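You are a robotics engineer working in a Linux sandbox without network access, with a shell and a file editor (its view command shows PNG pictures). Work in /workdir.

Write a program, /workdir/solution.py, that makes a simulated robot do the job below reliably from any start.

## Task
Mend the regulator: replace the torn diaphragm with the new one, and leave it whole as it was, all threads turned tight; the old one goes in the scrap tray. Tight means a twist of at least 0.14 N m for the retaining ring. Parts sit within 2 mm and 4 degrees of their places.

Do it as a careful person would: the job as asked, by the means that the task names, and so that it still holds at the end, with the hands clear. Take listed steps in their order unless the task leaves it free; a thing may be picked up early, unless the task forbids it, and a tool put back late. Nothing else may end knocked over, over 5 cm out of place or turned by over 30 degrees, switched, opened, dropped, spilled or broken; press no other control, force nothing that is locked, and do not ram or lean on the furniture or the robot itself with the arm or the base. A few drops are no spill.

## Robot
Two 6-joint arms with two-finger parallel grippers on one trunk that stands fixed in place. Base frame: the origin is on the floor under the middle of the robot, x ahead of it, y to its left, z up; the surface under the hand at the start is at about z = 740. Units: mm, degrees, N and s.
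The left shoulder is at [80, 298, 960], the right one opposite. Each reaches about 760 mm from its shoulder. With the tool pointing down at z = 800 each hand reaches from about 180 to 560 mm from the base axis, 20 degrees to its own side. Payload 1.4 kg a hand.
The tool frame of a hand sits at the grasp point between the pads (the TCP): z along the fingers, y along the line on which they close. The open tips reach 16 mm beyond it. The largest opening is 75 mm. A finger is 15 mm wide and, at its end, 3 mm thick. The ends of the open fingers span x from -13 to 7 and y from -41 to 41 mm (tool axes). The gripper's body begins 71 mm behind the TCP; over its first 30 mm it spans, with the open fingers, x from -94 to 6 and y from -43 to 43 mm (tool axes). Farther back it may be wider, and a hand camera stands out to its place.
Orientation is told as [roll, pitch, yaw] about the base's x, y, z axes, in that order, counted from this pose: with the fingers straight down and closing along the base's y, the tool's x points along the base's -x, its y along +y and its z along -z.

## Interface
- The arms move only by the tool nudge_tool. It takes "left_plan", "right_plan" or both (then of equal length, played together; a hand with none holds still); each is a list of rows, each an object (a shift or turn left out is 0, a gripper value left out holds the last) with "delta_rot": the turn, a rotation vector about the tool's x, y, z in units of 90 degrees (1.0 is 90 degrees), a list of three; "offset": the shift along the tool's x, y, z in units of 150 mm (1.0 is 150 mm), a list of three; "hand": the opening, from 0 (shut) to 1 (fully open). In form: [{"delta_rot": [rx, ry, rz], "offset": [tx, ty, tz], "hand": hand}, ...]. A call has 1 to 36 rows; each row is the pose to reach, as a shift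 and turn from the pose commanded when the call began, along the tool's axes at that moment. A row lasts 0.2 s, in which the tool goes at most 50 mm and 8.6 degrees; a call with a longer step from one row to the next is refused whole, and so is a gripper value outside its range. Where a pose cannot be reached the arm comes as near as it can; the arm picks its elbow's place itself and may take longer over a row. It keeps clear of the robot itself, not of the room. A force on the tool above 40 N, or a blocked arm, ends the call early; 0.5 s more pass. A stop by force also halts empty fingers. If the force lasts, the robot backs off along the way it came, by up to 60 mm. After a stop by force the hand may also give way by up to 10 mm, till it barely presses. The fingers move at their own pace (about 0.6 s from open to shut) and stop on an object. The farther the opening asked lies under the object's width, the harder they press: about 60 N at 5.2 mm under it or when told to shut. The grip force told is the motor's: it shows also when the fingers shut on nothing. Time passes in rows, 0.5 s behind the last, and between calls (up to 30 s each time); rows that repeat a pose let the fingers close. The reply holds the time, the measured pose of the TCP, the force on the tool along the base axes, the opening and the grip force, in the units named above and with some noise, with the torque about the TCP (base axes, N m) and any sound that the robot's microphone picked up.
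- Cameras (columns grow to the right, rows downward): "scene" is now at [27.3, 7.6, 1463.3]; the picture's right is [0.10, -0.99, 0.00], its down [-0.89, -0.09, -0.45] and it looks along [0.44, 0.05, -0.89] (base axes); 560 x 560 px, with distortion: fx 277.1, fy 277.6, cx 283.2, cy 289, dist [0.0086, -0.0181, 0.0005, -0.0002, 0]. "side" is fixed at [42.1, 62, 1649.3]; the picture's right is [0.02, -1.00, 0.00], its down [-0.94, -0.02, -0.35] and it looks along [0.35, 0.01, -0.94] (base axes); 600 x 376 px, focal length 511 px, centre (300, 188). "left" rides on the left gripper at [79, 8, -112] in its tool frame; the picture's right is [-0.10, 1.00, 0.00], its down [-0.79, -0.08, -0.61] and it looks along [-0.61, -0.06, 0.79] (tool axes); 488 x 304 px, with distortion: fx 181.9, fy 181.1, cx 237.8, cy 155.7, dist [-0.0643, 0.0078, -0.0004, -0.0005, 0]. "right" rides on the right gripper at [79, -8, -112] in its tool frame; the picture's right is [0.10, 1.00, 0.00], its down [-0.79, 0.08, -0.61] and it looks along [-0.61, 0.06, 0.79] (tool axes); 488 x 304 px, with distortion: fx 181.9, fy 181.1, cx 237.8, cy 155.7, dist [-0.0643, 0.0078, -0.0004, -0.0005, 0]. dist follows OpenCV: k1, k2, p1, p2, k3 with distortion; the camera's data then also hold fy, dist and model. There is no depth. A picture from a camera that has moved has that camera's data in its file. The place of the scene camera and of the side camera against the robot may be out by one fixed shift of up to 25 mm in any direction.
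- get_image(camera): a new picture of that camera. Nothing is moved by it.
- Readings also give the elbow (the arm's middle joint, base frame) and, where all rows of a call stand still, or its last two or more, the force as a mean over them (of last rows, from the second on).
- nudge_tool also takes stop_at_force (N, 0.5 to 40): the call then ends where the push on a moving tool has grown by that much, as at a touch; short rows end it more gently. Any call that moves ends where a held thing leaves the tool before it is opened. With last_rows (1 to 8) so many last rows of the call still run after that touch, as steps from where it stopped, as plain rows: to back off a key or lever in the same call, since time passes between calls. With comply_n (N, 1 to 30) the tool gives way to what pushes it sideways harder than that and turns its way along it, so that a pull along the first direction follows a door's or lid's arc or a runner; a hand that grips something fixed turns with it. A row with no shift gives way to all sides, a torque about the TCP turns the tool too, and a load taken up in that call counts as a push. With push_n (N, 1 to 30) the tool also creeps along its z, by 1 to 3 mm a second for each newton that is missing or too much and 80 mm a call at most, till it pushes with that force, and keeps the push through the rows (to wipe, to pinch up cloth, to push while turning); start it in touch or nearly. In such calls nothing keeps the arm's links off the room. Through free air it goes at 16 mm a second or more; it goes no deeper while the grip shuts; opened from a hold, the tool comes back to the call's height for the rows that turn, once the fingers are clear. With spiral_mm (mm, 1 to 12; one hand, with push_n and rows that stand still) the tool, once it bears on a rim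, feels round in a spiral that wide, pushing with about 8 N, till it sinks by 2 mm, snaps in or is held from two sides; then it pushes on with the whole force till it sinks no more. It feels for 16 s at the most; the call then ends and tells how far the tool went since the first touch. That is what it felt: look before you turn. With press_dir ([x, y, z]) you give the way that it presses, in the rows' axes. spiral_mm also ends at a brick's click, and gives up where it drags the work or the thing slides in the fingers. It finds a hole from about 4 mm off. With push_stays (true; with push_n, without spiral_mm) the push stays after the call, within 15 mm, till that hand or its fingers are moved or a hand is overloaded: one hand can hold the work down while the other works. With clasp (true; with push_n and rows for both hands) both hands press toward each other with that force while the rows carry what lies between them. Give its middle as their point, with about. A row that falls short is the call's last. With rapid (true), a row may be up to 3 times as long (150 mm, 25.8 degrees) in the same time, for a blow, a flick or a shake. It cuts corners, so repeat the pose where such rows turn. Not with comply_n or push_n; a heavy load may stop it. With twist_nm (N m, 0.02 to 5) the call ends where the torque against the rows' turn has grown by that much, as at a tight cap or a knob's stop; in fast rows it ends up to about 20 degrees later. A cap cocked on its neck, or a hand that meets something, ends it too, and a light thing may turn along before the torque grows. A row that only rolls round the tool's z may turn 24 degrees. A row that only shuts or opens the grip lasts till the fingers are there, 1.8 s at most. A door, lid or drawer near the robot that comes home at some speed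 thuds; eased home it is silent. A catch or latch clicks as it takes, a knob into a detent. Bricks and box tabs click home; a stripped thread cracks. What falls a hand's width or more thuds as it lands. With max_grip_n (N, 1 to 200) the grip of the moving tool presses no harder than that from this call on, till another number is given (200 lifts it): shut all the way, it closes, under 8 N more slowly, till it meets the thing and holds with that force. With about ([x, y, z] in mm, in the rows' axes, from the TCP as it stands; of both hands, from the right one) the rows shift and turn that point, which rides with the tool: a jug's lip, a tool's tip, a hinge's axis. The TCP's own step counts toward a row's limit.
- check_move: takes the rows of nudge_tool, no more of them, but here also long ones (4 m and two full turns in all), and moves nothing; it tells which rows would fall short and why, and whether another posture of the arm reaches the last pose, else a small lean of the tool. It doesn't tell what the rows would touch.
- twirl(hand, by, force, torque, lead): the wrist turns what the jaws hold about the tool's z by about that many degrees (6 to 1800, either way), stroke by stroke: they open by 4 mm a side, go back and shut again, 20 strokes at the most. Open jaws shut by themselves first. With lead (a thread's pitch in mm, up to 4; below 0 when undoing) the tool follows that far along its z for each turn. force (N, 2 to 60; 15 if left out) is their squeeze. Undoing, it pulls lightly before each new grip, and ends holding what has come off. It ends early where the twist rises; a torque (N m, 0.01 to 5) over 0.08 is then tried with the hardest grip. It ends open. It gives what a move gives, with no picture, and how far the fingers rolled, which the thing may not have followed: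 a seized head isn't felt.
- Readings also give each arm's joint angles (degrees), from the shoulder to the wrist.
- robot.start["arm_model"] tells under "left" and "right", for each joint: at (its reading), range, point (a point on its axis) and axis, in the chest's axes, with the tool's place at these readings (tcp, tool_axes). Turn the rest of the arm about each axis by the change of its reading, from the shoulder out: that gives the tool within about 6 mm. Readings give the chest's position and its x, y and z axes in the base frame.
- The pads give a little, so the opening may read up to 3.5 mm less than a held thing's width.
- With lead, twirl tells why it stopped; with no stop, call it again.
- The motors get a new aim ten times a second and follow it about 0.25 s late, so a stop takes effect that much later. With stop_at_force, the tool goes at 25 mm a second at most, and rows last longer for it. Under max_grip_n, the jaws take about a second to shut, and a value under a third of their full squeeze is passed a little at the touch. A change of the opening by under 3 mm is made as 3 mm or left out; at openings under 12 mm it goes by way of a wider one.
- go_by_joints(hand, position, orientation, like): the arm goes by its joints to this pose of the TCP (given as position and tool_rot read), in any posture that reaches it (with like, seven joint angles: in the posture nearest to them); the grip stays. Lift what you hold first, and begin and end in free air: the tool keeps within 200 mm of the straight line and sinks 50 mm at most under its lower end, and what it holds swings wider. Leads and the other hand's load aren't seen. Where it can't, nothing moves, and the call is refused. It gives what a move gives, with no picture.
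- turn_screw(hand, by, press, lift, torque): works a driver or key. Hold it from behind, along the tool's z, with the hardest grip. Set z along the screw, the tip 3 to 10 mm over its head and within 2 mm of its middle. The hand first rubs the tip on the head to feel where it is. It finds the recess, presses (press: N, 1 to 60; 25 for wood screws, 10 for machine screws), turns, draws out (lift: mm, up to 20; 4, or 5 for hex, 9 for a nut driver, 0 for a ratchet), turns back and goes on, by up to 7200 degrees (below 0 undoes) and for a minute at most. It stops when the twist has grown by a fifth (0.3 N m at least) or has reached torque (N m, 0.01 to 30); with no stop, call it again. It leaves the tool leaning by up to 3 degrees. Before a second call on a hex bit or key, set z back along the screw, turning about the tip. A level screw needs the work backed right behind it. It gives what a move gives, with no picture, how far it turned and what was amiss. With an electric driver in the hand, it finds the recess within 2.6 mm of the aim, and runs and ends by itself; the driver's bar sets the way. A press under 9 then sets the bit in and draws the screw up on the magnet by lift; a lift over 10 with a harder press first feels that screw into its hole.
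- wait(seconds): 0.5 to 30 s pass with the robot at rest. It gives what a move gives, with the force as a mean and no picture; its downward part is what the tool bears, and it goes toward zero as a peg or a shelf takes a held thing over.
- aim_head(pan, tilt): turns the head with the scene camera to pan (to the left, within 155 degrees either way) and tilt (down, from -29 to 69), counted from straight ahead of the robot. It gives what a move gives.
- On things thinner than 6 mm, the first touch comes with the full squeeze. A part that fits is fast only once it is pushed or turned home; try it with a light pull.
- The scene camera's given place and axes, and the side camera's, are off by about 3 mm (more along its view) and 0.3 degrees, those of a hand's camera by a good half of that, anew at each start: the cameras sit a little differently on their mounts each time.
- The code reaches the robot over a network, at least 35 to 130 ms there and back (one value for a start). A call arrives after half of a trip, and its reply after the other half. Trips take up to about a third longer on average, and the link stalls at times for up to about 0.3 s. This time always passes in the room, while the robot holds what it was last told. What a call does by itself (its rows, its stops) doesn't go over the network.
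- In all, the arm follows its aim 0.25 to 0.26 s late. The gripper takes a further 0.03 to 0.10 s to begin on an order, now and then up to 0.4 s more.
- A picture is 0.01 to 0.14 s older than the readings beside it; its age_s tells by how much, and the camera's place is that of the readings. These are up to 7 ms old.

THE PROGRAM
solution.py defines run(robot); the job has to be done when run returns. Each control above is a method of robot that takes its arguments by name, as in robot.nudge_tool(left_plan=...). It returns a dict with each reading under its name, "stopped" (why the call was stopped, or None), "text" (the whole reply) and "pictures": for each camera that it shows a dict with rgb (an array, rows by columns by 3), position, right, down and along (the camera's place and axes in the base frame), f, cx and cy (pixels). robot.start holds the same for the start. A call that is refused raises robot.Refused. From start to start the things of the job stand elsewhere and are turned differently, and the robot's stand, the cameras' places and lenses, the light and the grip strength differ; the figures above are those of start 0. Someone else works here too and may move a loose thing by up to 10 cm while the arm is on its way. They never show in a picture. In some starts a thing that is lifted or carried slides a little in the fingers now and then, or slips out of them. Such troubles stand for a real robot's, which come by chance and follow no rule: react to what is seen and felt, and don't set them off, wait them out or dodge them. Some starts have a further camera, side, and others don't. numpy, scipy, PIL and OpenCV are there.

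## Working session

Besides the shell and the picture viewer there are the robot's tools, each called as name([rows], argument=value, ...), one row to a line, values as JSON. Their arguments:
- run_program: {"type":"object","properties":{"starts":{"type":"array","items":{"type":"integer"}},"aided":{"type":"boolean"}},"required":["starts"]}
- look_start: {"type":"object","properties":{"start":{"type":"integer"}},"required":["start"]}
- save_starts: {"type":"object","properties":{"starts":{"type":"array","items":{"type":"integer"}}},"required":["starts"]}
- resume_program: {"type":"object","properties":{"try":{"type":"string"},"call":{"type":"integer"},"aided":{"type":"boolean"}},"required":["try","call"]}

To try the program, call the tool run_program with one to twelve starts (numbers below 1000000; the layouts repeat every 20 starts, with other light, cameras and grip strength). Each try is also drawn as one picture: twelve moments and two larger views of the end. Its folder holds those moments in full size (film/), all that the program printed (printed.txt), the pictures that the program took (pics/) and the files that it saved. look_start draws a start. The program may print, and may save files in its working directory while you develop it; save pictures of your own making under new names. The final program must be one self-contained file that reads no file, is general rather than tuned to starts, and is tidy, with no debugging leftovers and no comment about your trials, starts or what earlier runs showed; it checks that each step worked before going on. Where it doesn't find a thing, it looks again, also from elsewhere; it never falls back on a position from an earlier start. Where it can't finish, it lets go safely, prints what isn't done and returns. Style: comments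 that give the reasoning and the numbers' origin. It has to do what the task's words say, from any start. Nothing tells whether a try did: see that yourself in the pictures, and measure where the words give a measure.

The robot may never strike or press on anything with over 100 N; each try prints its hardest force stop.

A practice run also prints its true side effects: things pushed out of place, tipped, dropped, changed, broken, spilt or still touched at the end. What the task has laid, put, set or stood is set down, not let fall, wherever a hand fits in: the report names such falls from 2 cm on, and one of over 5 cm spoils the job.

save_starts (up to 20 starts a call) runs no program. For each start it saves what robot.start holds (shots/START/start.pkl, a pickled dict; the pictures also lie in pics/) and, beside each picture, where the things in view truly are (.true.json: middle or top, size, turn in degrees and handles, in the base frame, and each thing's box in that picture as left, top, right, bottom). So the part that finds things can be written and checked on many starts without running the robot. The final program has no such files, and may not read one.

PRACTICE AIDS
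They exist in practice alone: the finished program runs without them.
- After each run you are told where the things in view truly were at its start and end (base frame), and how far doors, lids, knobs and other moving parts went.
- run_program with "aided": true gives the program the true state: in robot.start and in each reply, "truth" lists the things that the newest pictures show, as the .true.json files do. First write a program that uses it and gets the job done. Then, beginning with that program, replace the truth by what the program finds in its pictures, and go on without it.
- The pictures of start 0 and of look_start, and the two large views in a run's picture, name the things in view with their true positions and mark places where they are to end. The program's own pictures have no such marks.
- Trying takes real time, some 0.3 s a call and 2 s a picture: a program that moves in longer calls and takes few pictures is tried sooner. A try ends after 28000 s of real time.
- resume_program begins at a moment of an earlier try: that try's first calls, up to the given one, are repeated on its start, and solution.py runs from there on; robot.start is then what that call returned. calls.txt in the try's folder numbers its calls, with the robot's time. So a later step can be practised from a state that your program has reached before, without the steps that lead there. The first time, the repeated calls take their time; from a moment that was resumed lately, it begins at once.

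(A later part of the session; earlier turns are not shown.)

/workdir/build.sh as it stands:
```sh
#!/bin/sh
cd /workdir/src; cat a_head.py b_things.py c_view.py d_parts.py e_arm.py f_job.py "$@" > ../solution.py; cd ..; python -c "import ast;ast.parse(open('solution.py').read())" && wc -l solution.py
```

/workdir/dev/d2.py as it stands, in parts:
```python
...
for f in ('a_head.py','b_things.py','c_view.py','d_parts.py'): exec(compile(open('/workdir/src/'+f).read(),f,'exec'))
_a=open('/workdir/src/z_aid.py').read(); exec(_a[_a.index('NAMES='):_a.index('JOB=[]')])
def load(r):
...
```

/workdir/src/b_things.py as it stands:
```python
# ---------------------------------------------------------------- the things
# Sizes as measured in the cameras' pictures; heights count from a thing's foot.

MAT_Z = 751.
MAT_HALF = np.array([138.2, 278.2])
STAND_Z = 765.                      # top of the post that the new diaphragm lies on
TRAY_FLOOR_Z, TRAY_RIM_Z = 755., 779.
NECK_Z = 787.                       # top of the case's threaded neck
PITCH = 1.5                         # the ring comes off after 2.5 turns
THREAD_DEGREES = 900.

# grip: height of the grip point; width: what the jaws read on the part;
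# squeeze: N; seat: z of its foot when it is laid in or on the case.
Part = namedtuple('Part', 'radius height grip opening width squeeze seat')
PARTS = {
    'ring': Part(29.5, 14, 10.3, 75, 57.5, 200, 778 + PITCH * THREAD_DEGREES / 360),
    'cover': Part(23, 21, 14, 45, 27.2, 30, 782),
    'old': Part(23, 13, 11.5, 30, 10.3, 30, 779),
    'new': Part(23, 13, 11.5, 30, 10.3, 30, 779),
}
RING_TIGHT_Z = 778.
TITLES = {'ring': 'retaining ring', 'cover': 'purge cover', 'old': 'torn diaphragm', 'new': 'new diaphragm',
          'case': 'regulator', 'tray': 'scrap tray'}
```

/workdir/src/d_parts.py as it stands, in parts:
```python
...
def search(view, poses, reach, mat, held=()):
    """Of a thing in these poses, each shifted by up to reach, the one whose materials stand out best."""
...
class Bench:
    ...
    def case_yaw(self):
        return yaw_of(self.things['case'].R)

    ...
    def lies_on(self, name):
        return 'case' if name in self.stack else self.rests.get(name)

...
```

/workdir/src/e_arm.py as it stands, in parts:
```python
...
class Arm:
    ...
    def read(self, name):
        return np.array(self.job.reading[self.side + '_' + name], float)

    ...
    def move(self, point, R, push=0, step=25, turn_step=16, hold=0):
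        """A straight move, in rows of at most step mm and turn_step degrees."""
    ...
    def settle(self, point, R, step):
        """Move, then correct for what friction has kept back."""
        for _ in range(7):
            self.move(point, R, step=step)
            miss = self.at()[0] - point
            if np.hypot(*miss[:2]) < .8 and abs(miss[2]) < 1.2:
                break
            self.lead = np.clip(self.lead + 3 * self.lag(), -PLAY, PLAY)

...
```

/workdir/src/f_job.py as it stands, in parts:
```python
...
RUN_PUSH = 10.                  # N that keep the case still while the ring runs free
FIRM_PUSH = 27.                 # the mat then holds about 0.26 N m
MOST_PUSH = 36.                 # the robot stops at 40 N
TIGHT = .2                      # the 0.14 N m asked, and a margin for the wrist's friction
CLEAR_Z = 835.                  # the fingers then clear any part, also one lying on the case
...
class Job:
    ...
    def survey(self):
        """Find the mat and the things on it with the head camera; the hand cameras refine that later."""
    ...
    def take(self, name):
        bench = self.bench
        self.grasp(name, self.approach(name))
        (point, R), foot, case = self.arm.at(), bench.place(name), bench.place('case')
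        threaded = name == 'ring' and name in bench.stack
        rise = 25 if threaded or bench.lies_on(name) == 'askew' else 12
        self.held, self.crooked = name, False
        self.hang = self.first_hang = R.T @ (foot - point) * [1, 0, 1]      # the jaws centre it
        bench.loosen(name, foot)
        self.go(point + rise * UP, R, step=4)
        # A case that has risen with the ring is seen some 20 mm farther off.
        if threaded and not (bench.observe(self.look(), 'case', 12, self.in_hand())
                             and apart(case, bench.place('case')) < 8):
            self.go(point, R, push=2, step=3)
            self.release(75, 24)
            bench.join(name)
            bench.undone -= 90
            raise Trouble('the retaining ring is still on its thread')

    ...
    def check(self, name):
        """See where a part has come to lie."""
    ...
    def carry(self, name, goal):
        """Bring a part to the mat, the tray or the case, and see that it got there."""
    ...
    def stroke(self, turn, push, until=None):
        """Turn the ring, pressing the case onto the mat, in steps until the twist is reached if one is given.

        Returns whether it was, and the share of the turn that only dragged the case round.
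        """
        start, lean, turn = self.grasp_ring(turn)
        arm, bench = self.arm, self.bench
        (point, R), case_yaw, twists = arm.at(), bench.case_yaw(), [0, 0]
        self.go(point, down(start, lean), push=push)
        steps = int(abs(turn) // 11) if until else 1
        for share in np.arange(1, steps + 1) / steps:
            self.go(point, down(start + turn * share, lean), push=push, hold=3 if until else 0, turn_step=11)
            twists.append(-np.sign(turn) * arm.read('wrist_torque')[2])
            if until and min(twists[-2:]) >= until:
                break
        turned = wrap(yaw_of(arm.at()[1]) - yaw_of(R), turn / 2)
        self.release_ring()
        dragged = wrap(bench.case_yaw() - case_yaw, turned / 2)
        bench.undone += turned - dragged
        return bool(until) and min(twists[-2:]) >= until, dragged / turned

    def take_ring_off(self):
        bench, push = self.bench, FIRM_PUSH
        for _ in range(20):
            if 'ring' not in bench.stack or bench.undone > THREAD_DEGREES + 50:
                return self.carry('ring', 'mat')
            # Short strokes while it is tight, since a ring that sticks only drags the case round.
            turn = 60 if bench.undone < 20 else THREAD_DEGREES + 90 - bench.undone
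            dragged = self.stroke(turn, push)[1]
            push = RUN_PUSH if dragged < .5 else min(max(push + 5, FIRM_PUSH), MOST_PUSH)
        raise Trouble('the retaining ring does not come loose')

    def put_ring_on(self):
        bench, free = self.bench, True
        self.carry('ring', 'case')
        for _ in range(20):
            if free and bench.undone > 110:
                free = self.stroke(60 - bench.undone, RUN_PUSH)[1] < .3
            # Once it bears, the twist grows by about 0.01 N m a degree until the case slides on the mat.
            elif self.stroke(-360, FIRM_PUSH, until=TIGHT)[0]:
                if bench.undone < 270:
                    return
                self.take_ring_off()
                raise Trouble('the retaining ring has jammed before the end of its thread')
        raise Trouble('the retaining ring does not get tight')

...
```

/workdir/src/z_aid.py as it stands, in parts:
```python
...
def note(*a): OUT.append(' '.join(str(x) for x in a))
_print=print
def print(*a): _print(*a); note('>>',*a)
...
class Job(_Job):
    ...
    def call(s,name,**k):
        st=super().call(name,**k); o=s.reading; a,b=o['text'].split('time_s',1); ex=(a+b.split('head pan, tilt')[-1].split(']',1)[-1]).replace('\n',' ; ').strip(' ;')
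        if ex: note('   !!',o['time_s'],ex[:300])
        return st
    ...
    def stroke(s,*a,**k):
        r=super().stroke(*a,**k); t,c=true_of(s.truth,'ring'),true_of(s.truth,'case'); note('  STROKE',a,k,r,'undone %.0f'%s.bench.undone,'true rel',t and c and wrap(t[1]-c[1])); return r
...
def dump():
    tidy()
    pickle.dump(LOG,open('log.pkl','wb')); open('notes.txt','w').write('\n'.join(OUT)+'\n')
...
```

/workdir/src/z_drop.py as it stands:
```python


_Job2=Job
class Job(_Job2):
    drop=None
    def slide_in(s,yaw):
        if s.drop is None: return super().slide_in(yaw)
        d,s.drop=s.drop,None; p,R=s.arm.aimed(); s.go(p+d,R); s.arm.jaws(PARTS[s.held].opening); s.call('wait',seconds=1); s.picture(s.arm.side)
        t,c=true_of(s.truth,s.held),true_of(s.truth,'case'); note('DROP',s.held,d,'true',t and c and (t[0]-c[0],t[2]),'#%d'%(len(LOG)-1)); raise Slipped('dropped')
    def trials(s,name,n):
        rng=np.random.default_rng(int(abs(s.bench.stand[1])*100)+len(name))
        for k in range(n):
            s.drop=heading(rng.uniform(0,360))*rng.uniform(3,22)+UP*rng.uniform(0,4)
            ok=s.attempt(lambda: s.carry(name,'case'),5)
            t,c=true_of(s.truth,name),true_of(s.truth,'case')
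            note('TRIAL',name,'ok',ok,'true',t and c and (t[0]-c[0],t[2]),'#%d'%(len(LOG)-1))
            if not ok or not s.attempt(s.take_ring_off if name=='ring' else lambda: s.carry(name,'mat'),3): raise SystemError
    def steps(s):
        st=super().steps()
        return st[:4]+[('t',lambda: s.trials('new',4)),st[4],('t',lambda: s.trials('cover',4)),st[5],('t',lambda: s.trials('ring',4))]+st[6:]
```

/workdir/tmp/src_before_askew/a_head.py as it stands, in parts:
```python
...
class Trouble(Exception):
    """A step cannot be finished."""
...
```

run_program(starts=[40,41,42,43,44,45,46,47,48,49,50,51], aided=true)

```text
start 40: the program ran to its end; ended at 44 s after 40 calls; force stops 0; side effects: none; picture: runs/026_start40/film.png
truly, at the start (base frame, mm): new diaphragm middle [325.0, 205.0, 771.0], turned 90.0 degrees; purge cover middle [380.0, 70.0, 792.0], turned -90.0 degrees; retaining ring middle [380.0, 70.0, 785.0], turned -90.0 degrees; scrap top [410.0, -125.0, 755.0], turned -90.0 degrees; scrap tray middle [410.0, -125.0, 765.0], turned -90.0 degrees; regulator case middle [363.0, 68.0, 769.0], turned -90.0 degrees; regulator job board middle [355.0, 70.0, 752.0], turned -90.0 degrees; regulator leaflet middle [645.0, 73.0, 873.0], turned -94.0 degrees; blue hose middle [502.0, -355.0, 744.0]; blue hose plug middle [608.0, -323.0, 747.0], turned -90.0 degrees
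truly, at the end (base frame, mm): new diaphragm middle [325.0, 205.0, 771.0], turned 90.0 degrees; purge cover middle [379.0, 70.0, 792.0], turned -87.0 degrees; retaining ring middle [379.0, 70.0, 785.0], turned -48.0 degrees; scrap top [410.0, -125.0, 755.0], turned -90.0 degrees; regulator case middle [362.0, 67.0, 769.0], turned -87.0 degrees; regulator job board middle [355.0, 70.0, 752.0], turned -90.0 degrees; scrap tray middle [410.0, -125.0, 765.0], turned -90.0 degrees; regulator leaflet middle [645.0, 73.0, 873.0], turned -94.0 degrees; blue hose middle [502.0, -355.0, 744.0]; red hose middle [502.0, -473.0, 744.0]; blue hose plug middle [608.0, -387.0, 747.0], turned -90.0 degrees; blue hose plug middle [608.0, -323.0, 747.0], turned -90.0 degrees; red hose plug middle [608.0, -441.0, 747.0], turned -90.0 degrees; red hose plug middle [608.0, -505.0, 747.0], turned -90.0 degrees; green hose plug middle [608.0, -559.0, 747.0], turned -90.0 degrees
F 27 dz -4.2 g 0 T [13 16 16 17  7  7 10  9  3  5  2  3  2  6] turned 42 dragged 5

start 41: the program ran to its end; ended at 46 s after 40 calls; force stops 0; side effects: none; picture: runs/026_start41/film.png
truly, at the start (base frame, mm): new diaphragm middle [375.0, 155.0, 771.0], turned 90.0 degrees; purge cover middle [430.0, 20.0, 792.0], turned -90.0 degrees; retaining ring middle [430.0, 20.0, 785.0], turned -90.0 degrees; scrap top [460.0, -175.0, 755.0], turned -90.0 degrees; regulator case middle [413.0, 18.0, 769.0], turned -90.0 degrees; regulator job board middle [405.0, 20.0, 752.0], turned -90.0 degrees; scrap tray middle [460.0, -175.0, 765.0], turned -90.0 degrees
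truly, at the end (base frame, mm): new diaphragm middle [375.0, 155.0, 771.0], turned 90.0 degrees; purge cover middle [429.0, 20.0, 792.0], turned -83.0 degrees; retaining ring middle [429.0, 20.0, 785.0], turned -52.0 degrees; scrap top [460.0, -175.0, 755.0], turned -90.0 degrees; regulator case middle [413.0, 16.0, 769.0], turned -83.0 degrees; regulator job board middle [405.0, 20.0, 752.0], turned -90.0 degrees; scrap tray middle [460.0, -175.0, 765.0], turned -90.0 degrees; regulator leaflet middle [690.0, -54.0, 873.0], turned -87.0 degrees; blue hose middle [552.0, -405.0, 744.0]; red hose middle [552.0, -523.0, 744.0]; blue hose plug middle [657.0, -373.0, 747.0], turned -90.0 degrees; blue hose plug middle [657.0, -437.0, 747.0], turned -90.0 degrees; red hose plug middle [657.0, -491.0, 747.0], turned -90.0 degrees
F 24 dz -9.5 g 0 T [10 15  8 23 23 13  9 12 10  6 14  5  3  9] turned 41 dragged 8

start 42: the program ran to its end; ended at 46 s after 40 calls; force stops 0; side effects: none; picture: runs/026_start42/film.png
truly, at the start (base frame, mm): new diaphragm middle [275.0, 205.0, 771.0], turned 90.0 degrees; purge cover middle [330.0, 70.0, 792.0], turned -90.0 degrees; retaining ring middle [330.0, 70.0, 785.0], turned -90.0 degrees; scrap top [360.0, -125.0, 755.0], turned -90.0 degrees; regulator case middle [313.0, 68.0, 769.0], turned -90.0 degrees; regulator job board middle [305.0, 70.0, 752.0], turned -90.0 degrees; scrap tray middle [360.0, -125.0, 765.0], turned -90.0 degrees; regulator leaflet middle [606.0, 88.0, 873.0], turned -96.0 degrees; blue hose middle [452.0, -355.0, 744.0]
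truly, at the end (base frame, mm): new diaphragm middle [275.0, 205.0, 771.0], turned 90.0 degrees; purge cover middle [329.0, 71.0, 792.0], turned -86.0 degrees; retaining ring middle [329.0, 71.0, 785.0], turned -47.0 degrees; scrap top [360.0, -125.0, 755.0], turned -90.0 degrees; regulator case middle [312.0, 67.0, 769.0], turned -86.0 degrees; regulator job board middle [305.0, 70.0, 752.0], turned -90.0 degrees; scrap tray middle [360.0, -125.0, 765.0], turned -90.0 degrees; blue hose middle [452.0, -355.0, 744.0]; regulator leaflet middle [606.0, 88.0, 873.0], turned -96.0 degrees; red hose middle [452.0, -473.0, 744.0]; blue hose plug middle [558.0, -387.0, 747.0], turned -90.0 degrees; blue hose plug middle [558.0, -323.0, 747.0], turned -90.0 degrees; red hose plug middle [558.0, -441.0, 747.0], turned -90.0 degrees; red hose plug middle [558.0, -505.0, 747.0], turned -90.0 degrees; green hose plug middle [558.0, -559.0, 747.0], turned -90.0 degrees
F 26 dz -4.4 g 0 T [13 16 16 17 11 10 10  4  7  3  2  3  3  1] turned 42 dragged 5

start 43: the program ran to its end; ended at 47 s after 42 calls; force stops 0; side effects: none; picture: runs/026_start43/film.png
truly, at the start (base frame, mm): new diaphragm middle [375.0, 155.0, 771.0], turned 90.0 degrees; purge cover middle [430.0, 20.0, 792.0], turned -90.0 degrees; retaining ring middle [430.0, 20.0, 785.0], turned -90.0 degrees; scrap top [460.0, -175.0, 755.0], turned -90.0 degrees; scrap tray middle [460.0, -175.0, 765.0], turned -90.0 degrees; regulator case middle [413.0, 18.0, 769.0], turned -90.0 degrees; regulator job board middle [405.0, 20.0, 752.0], turned -90.0 degrees; regulator leaflet middle [671.0, -79.0, 873.0], turned -92.0 degrees; blue hose middle [552.0, -405.0, 744.0]
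truly, at the end (base frame, mm): new diaphragm middle [375.0, 155.0, 771.0], turned 90.0 degrees; purge cover middle [429.0, 20.0, 792.0], turned -87.0 degrees; retaining ring middle [429.0, 20.0, 785.0], turned -48.0 degrees; scrap top [460.0, -175.0, 755.0], turned -90.0 degrees; regulator case middle [412.0, 17.0, 769.0], turned -87.0 degrees; regulator job board middle [405.0, 20.0, 752.0], turned -90.0 degrees; scrap tray middle [460.0, -175.0, 765.0], turned -90.0 degrees; regulator leaflet middle [671.0, -79.0, 873.0], turned -92.0 degrees; blue hose middle [552.0, -405.0, 744.0]; red hose middle [552.0, -523.0, 744.0]; blue hose plug middle [658.0, -373.0, 747.0], turned -90.0 degrees; blue hose plug middle [658.0, -437.0, 747.0], turned -90.0 degrees; red hose plug middle [658.0, -491.0, 747.0], turned -90.0 degrees
F 26 dz -4.8 g 0 T [12 14 11 13 13  6  8 10  9  4  1  3 -2  4] turned 42 dragged 6

start 44: the program ran to its end; ended at 45 s after 40 calls; force stops 0; side effects: none; picture: runs/026_start44/film.png
truly, at the start (base frame, mm): new diaphragm middle [425.0, 105.0, 771.0], turned 90.0 degrees; purge cover middle [480.0, -30.0, 792.0], turned -90.0 degrees; retaining ring middle [480.0, -30.0, 785.0], turned -90.0 degrees; scrap top [510.0, -225.0, 755.0], turned -90.0 degrees; scrap tray middle [510.0, -225.0, 765.0], turned -90.0 degrees; regulator case middle [463.0, -32.0, 769.0], turned -90.0 degrees; regulator job board middle [455.0, -30.0, 752.0], turned -90.0 degrees; blue hose middle [602.0, -455.0, 744.0]
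truly, at the end (base frame, mm): new diaphragm middle [425.0, 105.0, 771.0], turned 90.0 degrees; purge cover middle [480.0, -31.0, 792.0], turned -87.0 degrees; retaining ring middle [480.0, -31.0, 785.0], turned -48.0 degrees; scrap top [510.0, -225.0, 755.0], turned -90.0 degrees; regulator case middle [463.0, -34.0, 769.0], turned -87.0 degrees; regulator job board middle [455.0, -30.0, 752.0], turned -90.0 degrees; scrap tray middle [510.0, -225.0, 765.0], turned -90.0 degrees; regulator leaflet middle [744.0, -54.0, 873.0], turned -93.0 degrees; blue hose middle [602.0, -455.0, 744.0]
F 24 dz -7.3 g 0 T [13 17  9 11  8  5  7  7  3  0  0  3  1  2] turned 42 dragged 4

start 45: the program ran to its end; ended at 44 s after 40 calls; force stops 0; side effects: none; picture: runs/026_start45/film.png
truly, at the start (base frame, mm): new diaphragm middle [425.0, 155.0, 771.0], turned 90.0 degrees; purge cover middle [480.0, 20.0, 792.0], turned -90.0 degrees; retaining ring middle [480.0, 20.0, 785.0], turned -90.0 degrees; scrap top [510.0, -175.0, 755.0], turned -90.0 degrees; regulator case middle [463.0, 18.0, 769.0], turned -90.0 degrees; regulator job board middle [455.0, 20.0, 752.0], turned -90.0 degrees; scrap tray middle [510.0, -175.0, 765.0], turned -90.0 degrees
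truly, at the end (base frame, mm): new diaphragm middle [425.0, 155.0, 771.0], turned 90.0 degrees; purge cover middle [478.0, 22.0, 792.0], turned -87.0 degrees; retaining ring middle [478.0, 22.0, 785.0], turned -48.0 degrees; scrap top [510.0, -175.0, 755.0], turned -90.0 degrees; regulator case middle [461.0, 19.0, 769.0], turned -87.0 degrees; regulator job board middle [455.0, 20.0, 752.0], turned -90.0 degrees; scrap tray middle [510.0, -175.0, 765.0], turned -90.0 degrees; regulator leaflet middle [748.0, 33.0, 873.0], turned -90.0 degrees; blue hose middle [602.0, -405.0, 744.0]; red hose middle [602.0, -523.0, 744.0]
F 23 dz -7.2 g 0 T [13 13 12 10 14  4 13  4  7  5  7  1  2  4] turned 42 dragged 4

start 46: the program ran to its end; ended at 48 s after 43 calls; force stops 0; side effects: none; picture: runs/026_start46/film.png
truly, at the start (base frame, mm): new diaphragm middle [325.0, 105.0, 771.0], turned 90.0 degrees; purge cover middle [380.0, -30.0, 792.0], turned -90.0 degrees; retaining ring middle [380.0, -30.0, 785.0], turned -90.0 degrees; scrap top [410.0, -225.0, 755.0], turned -90.0 degrees; regulator case middle [363.0, -32.0, 769.0], turned -90.0 degrees; regulator job board middle [355.0, -30.0, 752.0], turned -90.0 degrees; scrap tray middle [410.0, -225.0, 765.0], turned -90.0 degrees; regulator leaflet middle [641.0, -131.0, 873.0], turned -86.0 degrees; blue hose middle [502.0, -455.0, 744.0]
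truly, at the end (base frame, mm): new diaphragm middle [325.0, 105.0, 771.0], turned 90.0 degrees; purge cover middle [380.0, -32.0, 792.0], turned -86.0 degrees; retaining ring middle [380.0, -32.0, 785.0], turned -49.0 degrees; scrap top [410.0, -225.0, 755.0], turned -90.0 degrees; regulator case middle [364.0, -36.0, 769.0], turned -86.0 degrees; regulator job board middle [355.0, -30.0, 752.0], turned -90.0 degrees; scrap tray middle [410.0, -225.0, 765.0], turned -90.0 degrees; regulator leaflet middle [641.0, -131.0, 873.0], turned -86.0 degrees; blue hose middle [502.0, -455.0, 744.0]
F 24 dz -6.7 g 0 T [13 13 19 11 10 10  7  8  2  4  5  1  2  0] turned 42 dragged 5

start 47: the program ran to its end; ended at 44 s after 39 calls; force stops 0; side effects: none; picture: runs/026_start47/film.png
truly, at the start (base frame, mm): new diaphragm middle [275.0, 105.0, 771.0], turned 90.0 degrees; purge cover middle [330.0, -30.0, 792.0], turned -90.0 degrees; retaining ring middle [330.0, -30.0, 785.0], turned -90.0 degrees; scrap top [360.0, -225.0, 755.0], turned -90.0 degrees; regulator case middle [313.0, -32.0, 769.0], turned -90.0 degrees; regulator job board middle [305.0, -30.0, 752.0], turned -90.0 degrees; scrap tray middle [360.0, -225.0, 765.0], turned -90.0 degrees; regulator leaflet middle [621.0, -66.0, 873.0], turned -84.0 degrees; blue hose middle [452.0, -455.0, 744.0]
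truly, at the end (base frame, mm): new diaphragm middle [275.0, 105.0, 771.0], turned 90.0 degrees; purge cover middle [330.0, -30.0, 792.0], turned -87.0 degrees; retaining ring middle [330.0, -30.0, 785.0], turned -47.0 degrees; scrap top [360.0, -225.0, 755.0], turned -90.0 degrees; regulator case middle [313.0, -34.0, 769.0], turned -87.0 degrees; regulator job board middle [305.0, -30.0, 752.0], turned -90.0 degrees; scrap tray middle [360.0, -225.0, 765.0], turned -90.0 degrees; regulator leaflet middle [621.0, -66.0, 873.0], turned -84.0 degrees; blue hose middle [452.0, -455.0, 744.0]
F 26 dz -5.1 g 0 T [ 7  7 15 11  8  5  7  6  2  6  2  2  4  6] turned 42 dragged 5

start 48: the program ran to its end; ended at 48 s after 41 calls; force stops 0; side effects: none; picture: runs/026_start48/film.png
truly, at the start (base frame, mm): new diaphragm middle [325.0, 255.0, 771.0], turned 90.0 degrees; purge cover middle [380.0, 120.0, 792.0], turned -90.0 degrees; retaining ring middle [380.0, 120.0, 785.0], turned -90.0 degrees; scrap top [410.0, -75.0, 755.0], turned -90.0 degrees; regulator case middle [363.0, 118.0, 769.0], turned -90.0 degrees; regulator job board middle [355.0, 120.0, 752.0], turned -90.0 degrees; scrap tray middle [410.0, -75.0, 765.0], turned -90.0 degrees; regulator leaflet middle [623.0, 91.0, 873.0], turned -92.0 degrees; blue hose middle [502.0, -305.0, 744.0]
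truly, at the end (base frame, mm): new diaphragm middle [325.0, 255.0, 771.0], turned 90.0 degrees; purge cover middle [376.0, 121.0, 792.0], turned -87.0 degrees; retaining ring middle [376.0, 121.0, 785.0], turned -48.0 degrees; scrap top [410.0, -75.0, 755.0], turned -90.0 degrees; regulator case middle [359.0, 118.0, 769.0], turned -87.0 degrees; regulator job board middle [355.0, 120.0, 752.0], turned -90.0 degrees; scrap tray middle [410.0, -75.0, 765.0], turned -90.0 degrees; regulator leaflet middle [623.0, 91.0, 873.0], turned -92.0 degrees; red hose middle [502.0, -423.0, 744.0]; blue hose middle [502.0, -305.0, 744.0]; red hose plug middle [608.0, -391.0, 747.0], turned -90.0 degrees; blue hose plug middle [608.0, -337.0, 747.0], turned -90.0 degrees; red hose plug middle [608.0, -455.0, 747.0], turned -90.0 degrees; blue hose plug middle [608.0, -273.0, 747.0], turned -90.0 degrees; green hose plug middle [608.0, -509.0, 747.0], turned -90.0 degrees
F 27 dz -4.2 g 0 T [12 14 17 14 13  8 10  7  4  3  3 -1  6  0] turned 41 dragged 6

start 49: the program ran to its end; ended at 44 s after 39 calls; force stops 0; side effects: none; picture: runs/026_start49/film.png
truly, at the start (base frame, mm): new diaphragm middle [425.0, 205.0, 771.0], turned 90.0 degrees; purge cover middle [480.0, 70.0, 792.0], turned -90.0 degrees; retaining ring middle [480.0, 70.0, 785.0], turned -90.0 degrees; scrap top [510.0, -125.0, 755.0], turned -90.0 degrees; regulator case middle [463.0, 68.0, 769.0], turned -90.0 degrees; regulator job board middle [455.0, 70.0, 752.0], turned -90.0 degrees; scrap tray middle [510.0, -125.0, 765.0], turned -90.0 degrees; blue hose middle [602.0, -355.0, 744.0]; regulator leaflet middle [720.0, 112.0, 873.0], turned -88.0 degrees
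truly, at the end (base frame, mm): new diaphragm middle [425.0, 205.0, 771.0], turned 90.0 degrees; purge cover middle [480.0, 70.0, 792.0], turned -87.0 degrees; retaining ring middle [480.0, 70.0, 785.0], turned -48.0 degrees; scrap top [510.0, -125.0, 755.0], turned -90.0 degrees; regulator case middle [463.0, 66.0, 769.0], turned -87.0 degrees; regulator job board middle [455.0, 70.0, 752.0], turned -90.0 degrees; scrap tray middle [510.0, -125.0, 765.0], turned -90.0 degrees; regulator leaflet middle [720.0, 112.0, 873.0], turned -88.0 degrees; blue hose middle [602.0, -355.0, 744.0]; red hose middle [602.0, -473.0, 744.0]
F 26 dz -6.8 g 0 T [11 16 16 11  6 10  5  2  3  7  2  1  4  3] turned 42 dragged 6

start 50: the program ran to its end; ended at 45 s after 39 calls; force stops 0; side effects: none; picture: runs/026_start50/film.png
truly, at the start (base frame, mm): new diaphragm middle [325.0, 105.0, 771.0], turned 90.0 degrees; purge cover middle [380.0, -30.0, 792.0], turned -90.0 degrees; retaining ring middle [380.0, -30.0, 785.0], turned -90.0 degrees; scrap top [410.0, -225.0, 755.0], turned -90.0 degrees; regulator case middle [363.0, -32.0, 769.0], turned -90.0 degrees; regulator job board middle [355.0, -30.0, 752.0], turned -90.0 degrees; scrap tray middle [410.0, -225.0, 765.0], turned -90.0 degrees; regulator leaflet middle [611.0, -89.0, 873.0], turned -91.0 degrees; blue hose middle [502.0, -455.0, 744.0]
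truly, at the end (base frame, mm): new diaphragm middle [325.0, 105.0, 771.0], turned 90.0 degrees; purge cover middle [380.0, -30.0, 792.0], turned -87.0 degrees; retaining ring middle [380.0, -30.0, 785.0], turned -48.0 degrees; scrap top [410.0, -225.0, 755.0], turned -90.0 degrees; regulator case middle [363.0, -34.0, 769.0], turned -87.0 degrees; regulator job board middle [355.0, -30.0, 752.0], turned -90.0 degrees; scrap tray middle [410.0, -225.0, 765.0], turned -90.0 degrees; regulator leaflet middle [611.0, -89.0, 873.0], turned -91.0 degrees; blue hose middle [502.0, -455.0, 744.0]
F 27 dz -5.1 g 0 T [10 14 16 15 14  5  9  7  6  7  1  0  1  3] turned 41 dragged 3

start 51: the program ran to its end; ended at 44 s after 39 calls; force stops 0; side effects: none; picture: runs/026_start51/film.png
truly, at the start (base frame, mm): new diaphragm middle [425.0, 105.0, 771.0], turned 90.0 degrees; purge cover middle [480.0, -30.0, 792.0], turned -90.0 degrees; retaining ring middle [480.0, -30.0, 785.0], turned -90.0 degrees; scrap top [510.0, -225.0, 755.0], turned -90.0 degrees; scrap tray middle [510.0, -225.0, 765.0], turned -90.0 degrees; regulator case middle [463.0, -32.0, 769.0], turned -90.0 degrees; regulator job board middle [455.0, -30.0, 752.0], turned -90.0 degrees; blue hose middle [602.0, -455.0, 744.0]; regulator leaflet middle [733.0, -59.0, 873.0], turned -89.0 degrees
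truly, at the end (base frame, mm): new diaphragm middle [425.0, 105.0, 771.0], turned 90.0 degrees; purge cover middle [480.0, -30.0, 792.0], turned -87.0 degrees; retaining ring middle [480.0, -30.0, 785.0], turned -48.0 degrees; scrap top [510.0, -225.0, 755.0], turned -90.0 degrees; regulator case middle [463.0, -34.0, 769.0], turned -87.0 degrees; regulator job board middle [455.0, -30.0, 752.0], turned -90.0 degrees; scrap tray middle [510.0, -225.0, 765.0], turned -90.0 degrees; regulator leaflet middle [733.0, -59.0, 873.0], turned -89.0 degrees; blue hose middle [602.0, -455.0, 744.0]
F 25 dz -4.8 g 0 T [18 14 13 13 11 11  8  2  6  6  2  5  0  4] turned 42 dragged 4
```

```bash
cd /workdir; for d in runs/0*/; do f=$d/notes.txt; [ -f $f ] || continue; echo -n "$(basename $d) "; grep -E "push 27 " $f | sed -E 's/.*aim \[ *([-0-9.]+) +([-0-9.]+) +([-0-9.]+) *\].* F \[ *([-0-9.]+) +([-0-9.]+) +([-0-9.]+) *\] Tz ([-0-9.]+) w [0-9.]+ ([0-9.]+)/\3 \6 \7 \8/' | awk '{n++; z+=$1; f+=$2; g+=$4; if($1<m)m=$1} END{if(n) printf "n %d dz %.1f min %.1f F %.1f grip %.1f\n",n,z/n,m,f/n,g/n; else print ""}'; done; grep -h "grasp ring" runs/026*/notes.txt | awk '{print $NF}' | tr '\n' ' '; grep -B1 -A22 "push 27" runs/021_start25/notes.txt | tail -60 | cut -c1-150
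```

```text
021_start25 n 12 dz -7.6 min -8.1 F 24.3 grip 57.6
021_start28 n 9 dz -4.6 min -6.4 F 25.5 grip 57.2
022_start23 n 2 dz -5.9 min -6.9 F 27.6 grip 55.1
022_start30 n 2 dz -6.0 min -6.3 F 27.5 grip 53.1
023_start25 
023_start32 
024_start27 n 2 dz -4.9 min -5.3 F 27.6 grip 56.1
024_start32 n 2 dz -5.2 min -5.4 F 28.0 grip 57.2
025_start21 n 8 dz -7.2 min -11.4 F 25.2 grip 55.1
025_start26 n 8 dz -6.8 min -9.0 F 23.7 grip 54.6
026_start40 n 15 dz -4.5 min -5.0 F 26.7 grip 59.9
026_start41 n 15 dz -9.5 min -10.7 F 23.8 grip 55.2
026_start42 n 15 dz -5.0 min -6.1 F 26.6 grip 57.0
026_start43 n 15 dz -4.8 min -4.9 F 25.9 grip 54.9
026_start44 n 15 dz -7.6 min -8.0 F 24.1 grip 51.1
026_start45 n 15 dz -7.5 min -8.0 F 24.0 grip 57.9
026_start46 n 15 dz -6.6 min -7.2 F 23.6 grip 54.9
026_start47 n 15 dz -4.9 min -5.1 F 26.2 grip 55.4
026_start48 n 15 dz -3.9 min -4.4 F 26.0 grip 57.9
026_start49 n 15 dz -6.8 min -6.9 F 25.2 grip 58.9
026_start50 n 15 dz -5.0 min -6.3 F 27.7 grip 52.8
026_start51 n 15 dz -5.0 min -5.4 F 25.6 grip 56.9
59.8 55.3 56.5 54.9 51.2 57.9 54.3 55.6 58.4 58.9 53.2 56.9   grasp ring   t26 left [487.4  22.1 787.6] aim [-0.2 -1.6  0.1] yaw -63 F [-1.6  0.  -0.5] Tz -0.01 w 57.8 58.5
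  push 27      t28 left [483.1  22.1 779.8] aim [-4.3 -0.1 -7.7] yaw -63 F [ 1.   0.9 26.1] Tz -0.04 w 57.8 57.9
  push 27      t29 left [485.3  25.  779.7] aim [-2.   2.9 -7.9] yaw -3 F [-0.7  0.9 25.1] Tz -0.08 w 57.8 57.5
   #7 see case OK 0.82 [487.8  24.8 751. ] -0 err [-0.5  0.5  0. ] tilt 0 yawerr -1 edges 84
  STROKE (60, 27.0) {} (False, np.float64(0.0332321821635137)) undone 58 true rel 60.0
   #8 see case OK 0.73 [486.8  24.5 751. ] -1 err [-1.5  0.2  0. ] tilt 0 yawerr -2 edges 149
  grasp ring   t42 left [487.2  24.  787.3] aim [ 0.4 -0.6 -0.5] yaw -121 F [ 0.7 -0.1  1.5] Tz 0.00 w 58.0 58.1
  push 10      t43 left [486.8  24.7 784.9] aim [-0.4  0.7 -2.4] yaw -120 F [-3.   3.6  7.6] Tz -0.03 w 58.0 58.3
  push 10      t47 left [487.5  25.3 785.9] aim [ 0.3  1.4 -1.4] yaw 55 F [-2.5  1.1  8.5] Tz -0.03 w 58.0 57.9
   #9 see case OK 0.80 [486.8  24.8 751. ] 6 err [-0.3  1.3  0. ] tilt 0 yawerr 1 edges 158
  STROKE (np.float64(931.8173737084337), 10.0) {} (False, np.float64(0.03986395324385669)) undone 227 true rel -127.0
   #10 see case OK 0.71 [485.8  24.  751. ] 0 err [-1.3  0.5  0. ] tilt 0 yawerr -5 edges 149
  grasp ring   t62 left [484.3  25.  784.4] aim [-1.6  1.  -4. ] yaw -121 F [ 0.6 -0.4 -0.8] Tz 0.02 w 58.0 58.5
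  push 10      t63 left [484.   24.7 782.8] aim [-0.3 -0.3 -1.6] yaw -121 F [ 4.  -1.2  8.3] Tz 0.02 w 58.0 58.1
  push 10      t67 left [481.9  23.2 781.3] aim [-2.3 -1.8 -3.1] yaw 55 F [-4.7  2.3  6.4] Tz -0.05 w 58.0 57.9
   #11 see case OK 0.79 [483.1  21.8 751. ] 82 err [-0.6 -0.4  0. ] tilt 0 yawerr -0 edges 159
  STROKE (np.float64(763.2201378502779), 10.0) {} (False, np.float64(0.46498182522629905)) undone 321 true rel -28.0
   #12 see case OK 0.74 [482.3  21.8 751. ] 88 err [-1.4 -0.4  0. ] tilt 0 yawerr 6 edges 150
  grasp ring   t80 left [482.5  22.1 789.3] aim [0.2 0.3 0.4] yaw -121 F [ 1.3 -0.5  1.5] Tz -0.01 w 57.8 57.8
  push 10      t82 left [481.8  21.6 787.3] aim [-0.7 -0.4 -2. ] yaw -121 F [ 2.9 -0.4  9.6] Tz -0.01 w 57.8 58.0
  push 10      t86 left [482.9  22.7 787.6] aim [ 0.4  0.6 -1.6] yaw 55 F [-4.   2.5  8.1] Tz -0.10 w 57.8 58.1
   #13 see case OK 0.80 [484.3  20.8 751. ] 83 err [-1.1 -0.4  0. ] tilt 0 yawerr -0 edges 163
  STROKE (np.float64(669.4444699027505), 10.0) {} (False, np.float64(-0.02838253047356351)) undone 502 true rel 147.0
   #14 see case OK 0.75 [485.1  22.5 751. ] 87 err [-0.3  1.4  0. ] tilt 0 yawerr 4 edges 152
  grasp ring   t100 left [483.8  22.5 786.7] aim [-1.3 -0.  -2.8] yaw -121 F [-1.7  1.  -0.3] Tz 0.00 w 57.4 57.7
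--
  grasp ring   t406 left [477.2  29.5 787.3] aim [ 1.1  0.3 -0.4] yaw 55 F [ 0.6 -0.3  0.5] Tz -0.01 w 57.6 57.6
  push 27      t408 left [475.   29.9 780.6] aim [-2.1  0.3 -6.7] yaw 55 F [-1.9  0.9 24.9] Tz 0.02 w 57.6 57.5
  push 27      t410 left [474.6  30.7 780. ] aim [-2.6  1.1 -7.4] yaw 44 F [ 0.5  0.8 23.5] Tz 0.00 w 57.6 58.0
  push 27      t411 left [474.6  30.7 779.7] aim [-2.5  1.2 -7.7] yaw 33 F [ 0.7 -0.7 25. ] Tz 0.04 w 57.6 57.6
  push 27      t413 left [474.2  29.8 779.7] aim [-3.   0.2 -7.6] yaw 22 F [ 0.2  0.6 24.4] Tz 0.01 w 57.6 57.8
  push 27      t414 left [473.8  29.3 779.6] aim [-3.4 -0.2 -7.7] yaw 11 F [ 0.5  0.5 24.5] Tz 0.06 w 57.6 57.9
  push 27      t416 left [473.7  28.6 779.6] aim [-3.4 -0.9 -7.7] yaw 1 F [ 0.2 -0.9 23.8] Tz 0.04 w 57.6 58.0
  push 27      t418 left [473.6  28.9 779.7] aim [-3.5 -0.6 -7.7] yaw -10 F [-0.4 -0.6 23.5] Tz 0.08 w 57.6 57.6
  push 27      t419 left [473.9  28.3 779.9] aim [-3.2 -1.2 -7.4] yaw -21 F [-0.5 -1.6 23. ] Tz 0.13 w 57.6 57.8
  push 27      t421 left [474.3  28.  779.3] aim [-2.9 -1.6 -8. ] yaw -31 F [-0.1 -1.  23.5] Tz 0.25 w 57.4 56.9
  push 27      t422 left [474.9  28.2 779.2] aim [-2.2 -1.4 -8.1] yaw -42 F [-0.5 -0.6 23.8] Tz 0.23 w 57.4 56.4
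   #66 see case OK 0.71 [474.1  33.  751. ] 60 err [-1.2  0.9  0. ] tilt 0 yawerr -2 edges 150
  STROKE (-360, 27.0) {'until': 0.2} (np.True_, np.float64(0.19561108029815596)) undone -17 true rel 84.0
STEP 427.0 set the regulator straight
   #67 see case OK 0.78 [474.3  32.5 751. ] 61 err [-0.9  0.4  0. ] tilt 0 yawerr -1 edges 90
  grasp ring   t432 left [474.9  33.  785.9] aim [ 0.6  0.5 -1.5] yaw -1 F [-0.5  0.1  0.4] Tz 0.00 w 57.2 57.9
  push 2       t439 left [488.6  24.  786.2] aim [ 0.4 -0.3  0.3] yaw -64 F [ 1.  -0.2  3.6] Tz 0.00 w 57.2 57.7
   #68 see case OK 0.69 [488.6  26.3 751. ] -0 err [0.2 1.3 0. ] tilt 0 yawerr 0 edges 139
   #69 see case OK 0.79 [488.6  26.8 751. ] -1 err [0.2 1.8 0. ] tilt 0 yawerr -0 edges 126
  grasp ring   t450 left [488.5  26.5 787.9] aim [-0.1 -0.3  0.5] yaw -31 F [-1.3  0.4 -0.1] Tz -0.02 w 58.0 57.8
  push 2       t456 left [486.3  23.9 787.7] aim [-1.2  0.4 -0.2] yaw -34 F [-2.8  3.1  1.3] Tz -0.05 w 58.0 58.1
   #70 see case OK 0.78 [487.8  25.8 751. ] -2 err [-0.6  0.4  0. ] tilt 0 yawerr 0 edges 135
STEP 460.3 take the hands away
>> The regulator is mended and tight, and the torn diaphragm lies in the scrap tray.
```

```bash
cd /workdir; cat > src/z_eng.py <<'E'


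def run(robot):
    j=Job(robot); j.survey(); b=j.bench; j.take_ring_off()
    for X in ((20,176) if b.stand[1]>130 else (60,110)):
        j.carry('ring','case'); note('X',X)
        j.stroke(-X,10); r=j.stroke(X+50,10); _print(X,r,b.undone)
        if r[1]*(X+50)>25 or X>130:
            if X<130: j.stroke(-176,10); j.stroke(176,10)
            _print('again',j.stroke(70,10))
        j.carry('ring','mat')
    dump()
E
./build.sh z_aid.py z_eng.py
```

```text
1341 solution.py
```

run_program(starts=[40,46], aided=true)

```text
start 40: the program ran to its end; ended at 306 s after 270 calls; force stops 0; side effects: none; picture: runs/027_start40/film.png
truly, at the start (base frame, mm): new diaphragm middle [325.0, 205.0, 771.0], turned 90.0 degrees; purge cover middle [380.0, 70.0, 792.0], turned -90.0 degrees; retaining ring middle [380.0, 70.0, 785.0], turned -90.0 degrees; scrap top [410.0, -125.0, 755.0], turned -90.0 degrees; scrap tray middle [410.0, -125.0, 765.0], turned -90.0 degrees; regulator case middle [363.0, 68.0, 769.0], turned -90.0 degrees; regulator job board middle [355.0, 70.0, 752.0], turned -90.0 degrees; regulator leaflet middle [645.0, 73.0, 873.0], turned -94.0 degrees; blue hose middle [502.0, -355.0, 744.0]; blue hose plug middle [608.0, -323.0, 747.0], turned -90.0 degrees
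truly, at the end (base frame, mm): new diaphragm middle [325.0, 205.0, 771.0], turned 90.0 degrees; purge cover middle [381.0, 70.0, 792.0], turned -82.0 degrees; retaining ring middle [405.0, 178.0, 758.0], turned -15.0 degrees; scrap top [410.0, -125.0, 755.0], turned -90.0 degrees; regulator case middle [364.0, 65.0, 769.0], turned -81.0 degrees; regulator job board middle [355.0, 70.0, 752.0], turned -90.0 degrees; regulator leaflet middle [645.0, 73.0, 873.0], turned -94.0 degrees; blue hose middle [502.0, -355.0, 744.0]; scrap tray middle [410.0, -125.0, 765.0], turned -90.0 degrees; red hose middle [502.0, -473.0, 744.0]; blue hose plug middle [608.0, -387.0, 747.0], turned -90.0 degrees; blue hose plug middle [608.0, -323.0, 747.0], turned -90.0 degrees; red hose plug middle [608.0, -441.0, 747.0], turned -90.0 degrees; red hose plug middle [608.0, -505.0, 747.0], turned -90.0 degrees; green hose plug middle [608.0, -559.0, 747.0], turned -90.0 degrees
20 (False, np.float64(0.028614285556871764)) 949.9407688941553
176 (False, np.float64(0.02567947340438288)) 897.5156793029747
again (False, np.float64(0.028841686805709626))

start 46: the program ran to its end; ended at 309 s after 261 calls; force stops 0; side effects: none; picture: runs/027_start46/film.png
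truly, at the start (base frame, mm): new diaphragm middle [325.0, 105.0, 771.0], turned 90.0 degrees; purge cover middle [380.0, -30.0, 792.0], turned -90.0 degrees; retaining ring middle [380.0, -30.0, 785.0], turned -90.0 degrees; scrap top [410.0, -225.0, 755.0], turned -90.0 degrees; regulator case middle [363.0, -32.0, 769.0], turned -90.0 degrees; regulator job board middle [355.0, -30.0, 752.0], turned -90.0 degrees; scrap tray middle [410.0, -225.0, 765.0], turned -90.0 degrees; regulator leaflet middle [641.0, -131.0, 873.0], turned -86.0 degrees; blue hose middle [502.0, -455.0, 744.0]
truly, at the end (base frame, mm): new diaphragm middle [325.0, 105.0, 771.0], turned 90.0 degrees; purge cover middle [387.0, -34.0, 792.0], turned -78.0 degrees; retaining ring middle [310.0, -142.0, 758.0], turned -26.0 degrees; scrap top [410.0, -225.0, 755.0], turned -90.0 degrees; regulator case middle [371.0, -40.0, 769.0], turned -78.0 degrees; regulator job board middle [355.0, -30.0, 752.0], turned -90.0 degrees; scrap tray middle [410.0, -225.0, 765.0], turned -90.0 degrees; regulator leaflet middle [641.0, -131.0, 873.0], turned -86.0 degrees; blue hose middle [502.0, -455.0, 744.0]; blue hose plug middle [607.0, -423.0, 747.0], turned -90.0 degrees
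60 (False, np.float64(0.04571223825919736)) 945.9467050110646
110 (False, np.float64(0.06257506773999168)) 944.9386305341079
```

```bash
cd /workdir; cat > tmp/gz.py <<'E'
import re,sys,glob,numpy as np
for pat in sys.argv[1:]:
  A=[]
  for f in sorted(glob.glob('runs/%s*/notes.txt'%pat)):
    for l in open(f):
        m=re.search(r'grasp (\w+).*aim \[(.*?)\]',l)
        if m: A.append([float(x) for x in m.group(2).split()])
  A=np.array(A); print(pat,len(A),'mean',A.mean(0).round(2),'sd',A.std(0).round(2),'z low',np.sort(A[:,2])[:5],'z high',np.sort(A[:,2])[-5:],'xy',np.sort(np.hypot(A[:,0],A[:,1]))[-5:].round(1))
E
python tmp/gz.py 021 022 024 025 026 027
```

```text
021 41 mean [-0.14  0.2  -1.11] sd [0.64 0.58 1.07] z low [-4.  -3.9 -2.8 -2.2 -2.2] z high [0.2 0.4 0.5 0.5 0.6] xy [1.5 1.6 1.7 1.8 1.9]
022 68 mean [ 0.05  0.11 -1.05] sd [0.96 0.93 0.96] z low [-3.4 -2.6 -2.6 -2.5 -2.4] z high [0.2 0.5 0.5 0.8 2.7] xy [2.5 2.6 2.7 2.9 3.8]
024 87 mean [-0.19  0.02 -0.64] sd [0.78 0.71 1.17] z low [-2.4 -2.3 -2.2 -2.1 -2.1] z high [1.6 1.7 1.9 2.9 4.1] xy [1.8 1.9 2.1 2.2 2.6]
025 79 mean [-0.06  0.05 -0.07] sd [0.69 0.64 0.9 ] z low [-2.1 -1.7 -1.4 -1.3 -1.2] z high [1.3 1.5 2.  2.6 3.7] xy [1.8 2.1 2.2 2.5 2.8]
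026 12 mean [-0.08 -0.01 -0.19] sd [0.43 0.74 0.69] z low [-1.6 -0.9 -0.7 -0.6 -0.4] z high [-0.   0.1  0.5  0.8  0.9] xy [1.  1.  1.1 1.2 1.3]
027 33 mean [-0.28 -0.07 -0.21] sd [0.52 0.47 0.64] z low [-1.5 -1.5 -1.4 -1.3 -1.2] z high [0.6 0.6 0.6 0.7 0.9] xy [1.1 1.2 1.2 1.3 1.6]
```

```bash
cd /workdir; python - <<'E'
def sub(fn,a,b,n=1):
    s=open(fn).read(); assert s.count(a)==n,(fn,a,s.count(a)); open(fn,'w').write(s.replace(a,b))
f='src/f_job.py'
s=open(f).read(); a=s.index('    def take_ring_off'); b=s.index('    def put_ring_on')
s=s[:a]+'''    def take_ring_off(self):
        bench = self.bench
        if bench.lies_on('ring') in (None, 'askew'):
            self.check('ring')
        if 'ring' in bench.stack and bench.undone > THREAD_DEGREES - 90:
            # Once back on the neck, it catches there until it has been turned in a little.
            bench.undone = min(bench.undone, THREAD_DEGREES)
            self.stroke(-45, RUN_PUSH)
        while 'ring' in bench.stack and bench.undone < THREAD_DEGREES + 50:
            # A short stroke while it is tight, since a ring that sticks only drags the case round.
            turn, push = (60, FIRM_PUSH) if bench.undone < 30 else (THREAD_DEGREES + 90 - bench.undone, RUN_PUSH)
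            if self.stroke(turn, push)[1] > .5:
                raise Trouble('the case turns with the retaining ring')
        self.carry('ring', 'mat')

'''+s[b:]
open(f,'w').write(s)
sub(f,"            bench.undone -= 90\n","")
sub(f,'''FIRM_PUSH = 27.                 # the mat then holds about 0.26 N m
MOST_PUSH = 36.                 # the robot stops at 40 N
''','''FIRM_PUSH = 27.                 # the mat then holds about 0.26 N m; from 30 N on the pads slide down the ring
''')
sub(f,'''            if until and min(twists[-2:]) >= until:
                break
''','''            # A twist that stays a little lower is that of the case sliding on the mat.
            reached = bool(until) and (min(twists[-2:]) >= until or min(twists[-4:]) >= .85 * until)
            if reached:
                break
''')
sub(f,"return bool(until) and min(twists[-2:]) >= until, dragged / turned","return reached, dragged / turned")
sub(f,"bench.case_yaw(), [0, 0]","bench.case_yaw(), [0]")
sub('src/e_arm.py',"for _ in range(7):\n            self.move(point, R, step=step)","for _ in range(10):\n            self.move(point, R, step=step)")
sub('src/z_aid.py',"        if ex: note(","        ex=ex.replace('stops so far: ','#')\n        if len(ex)>3: note(")
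E
./build.sh z_aid.py z_drop.py
```

```text
1354 solution.py
```

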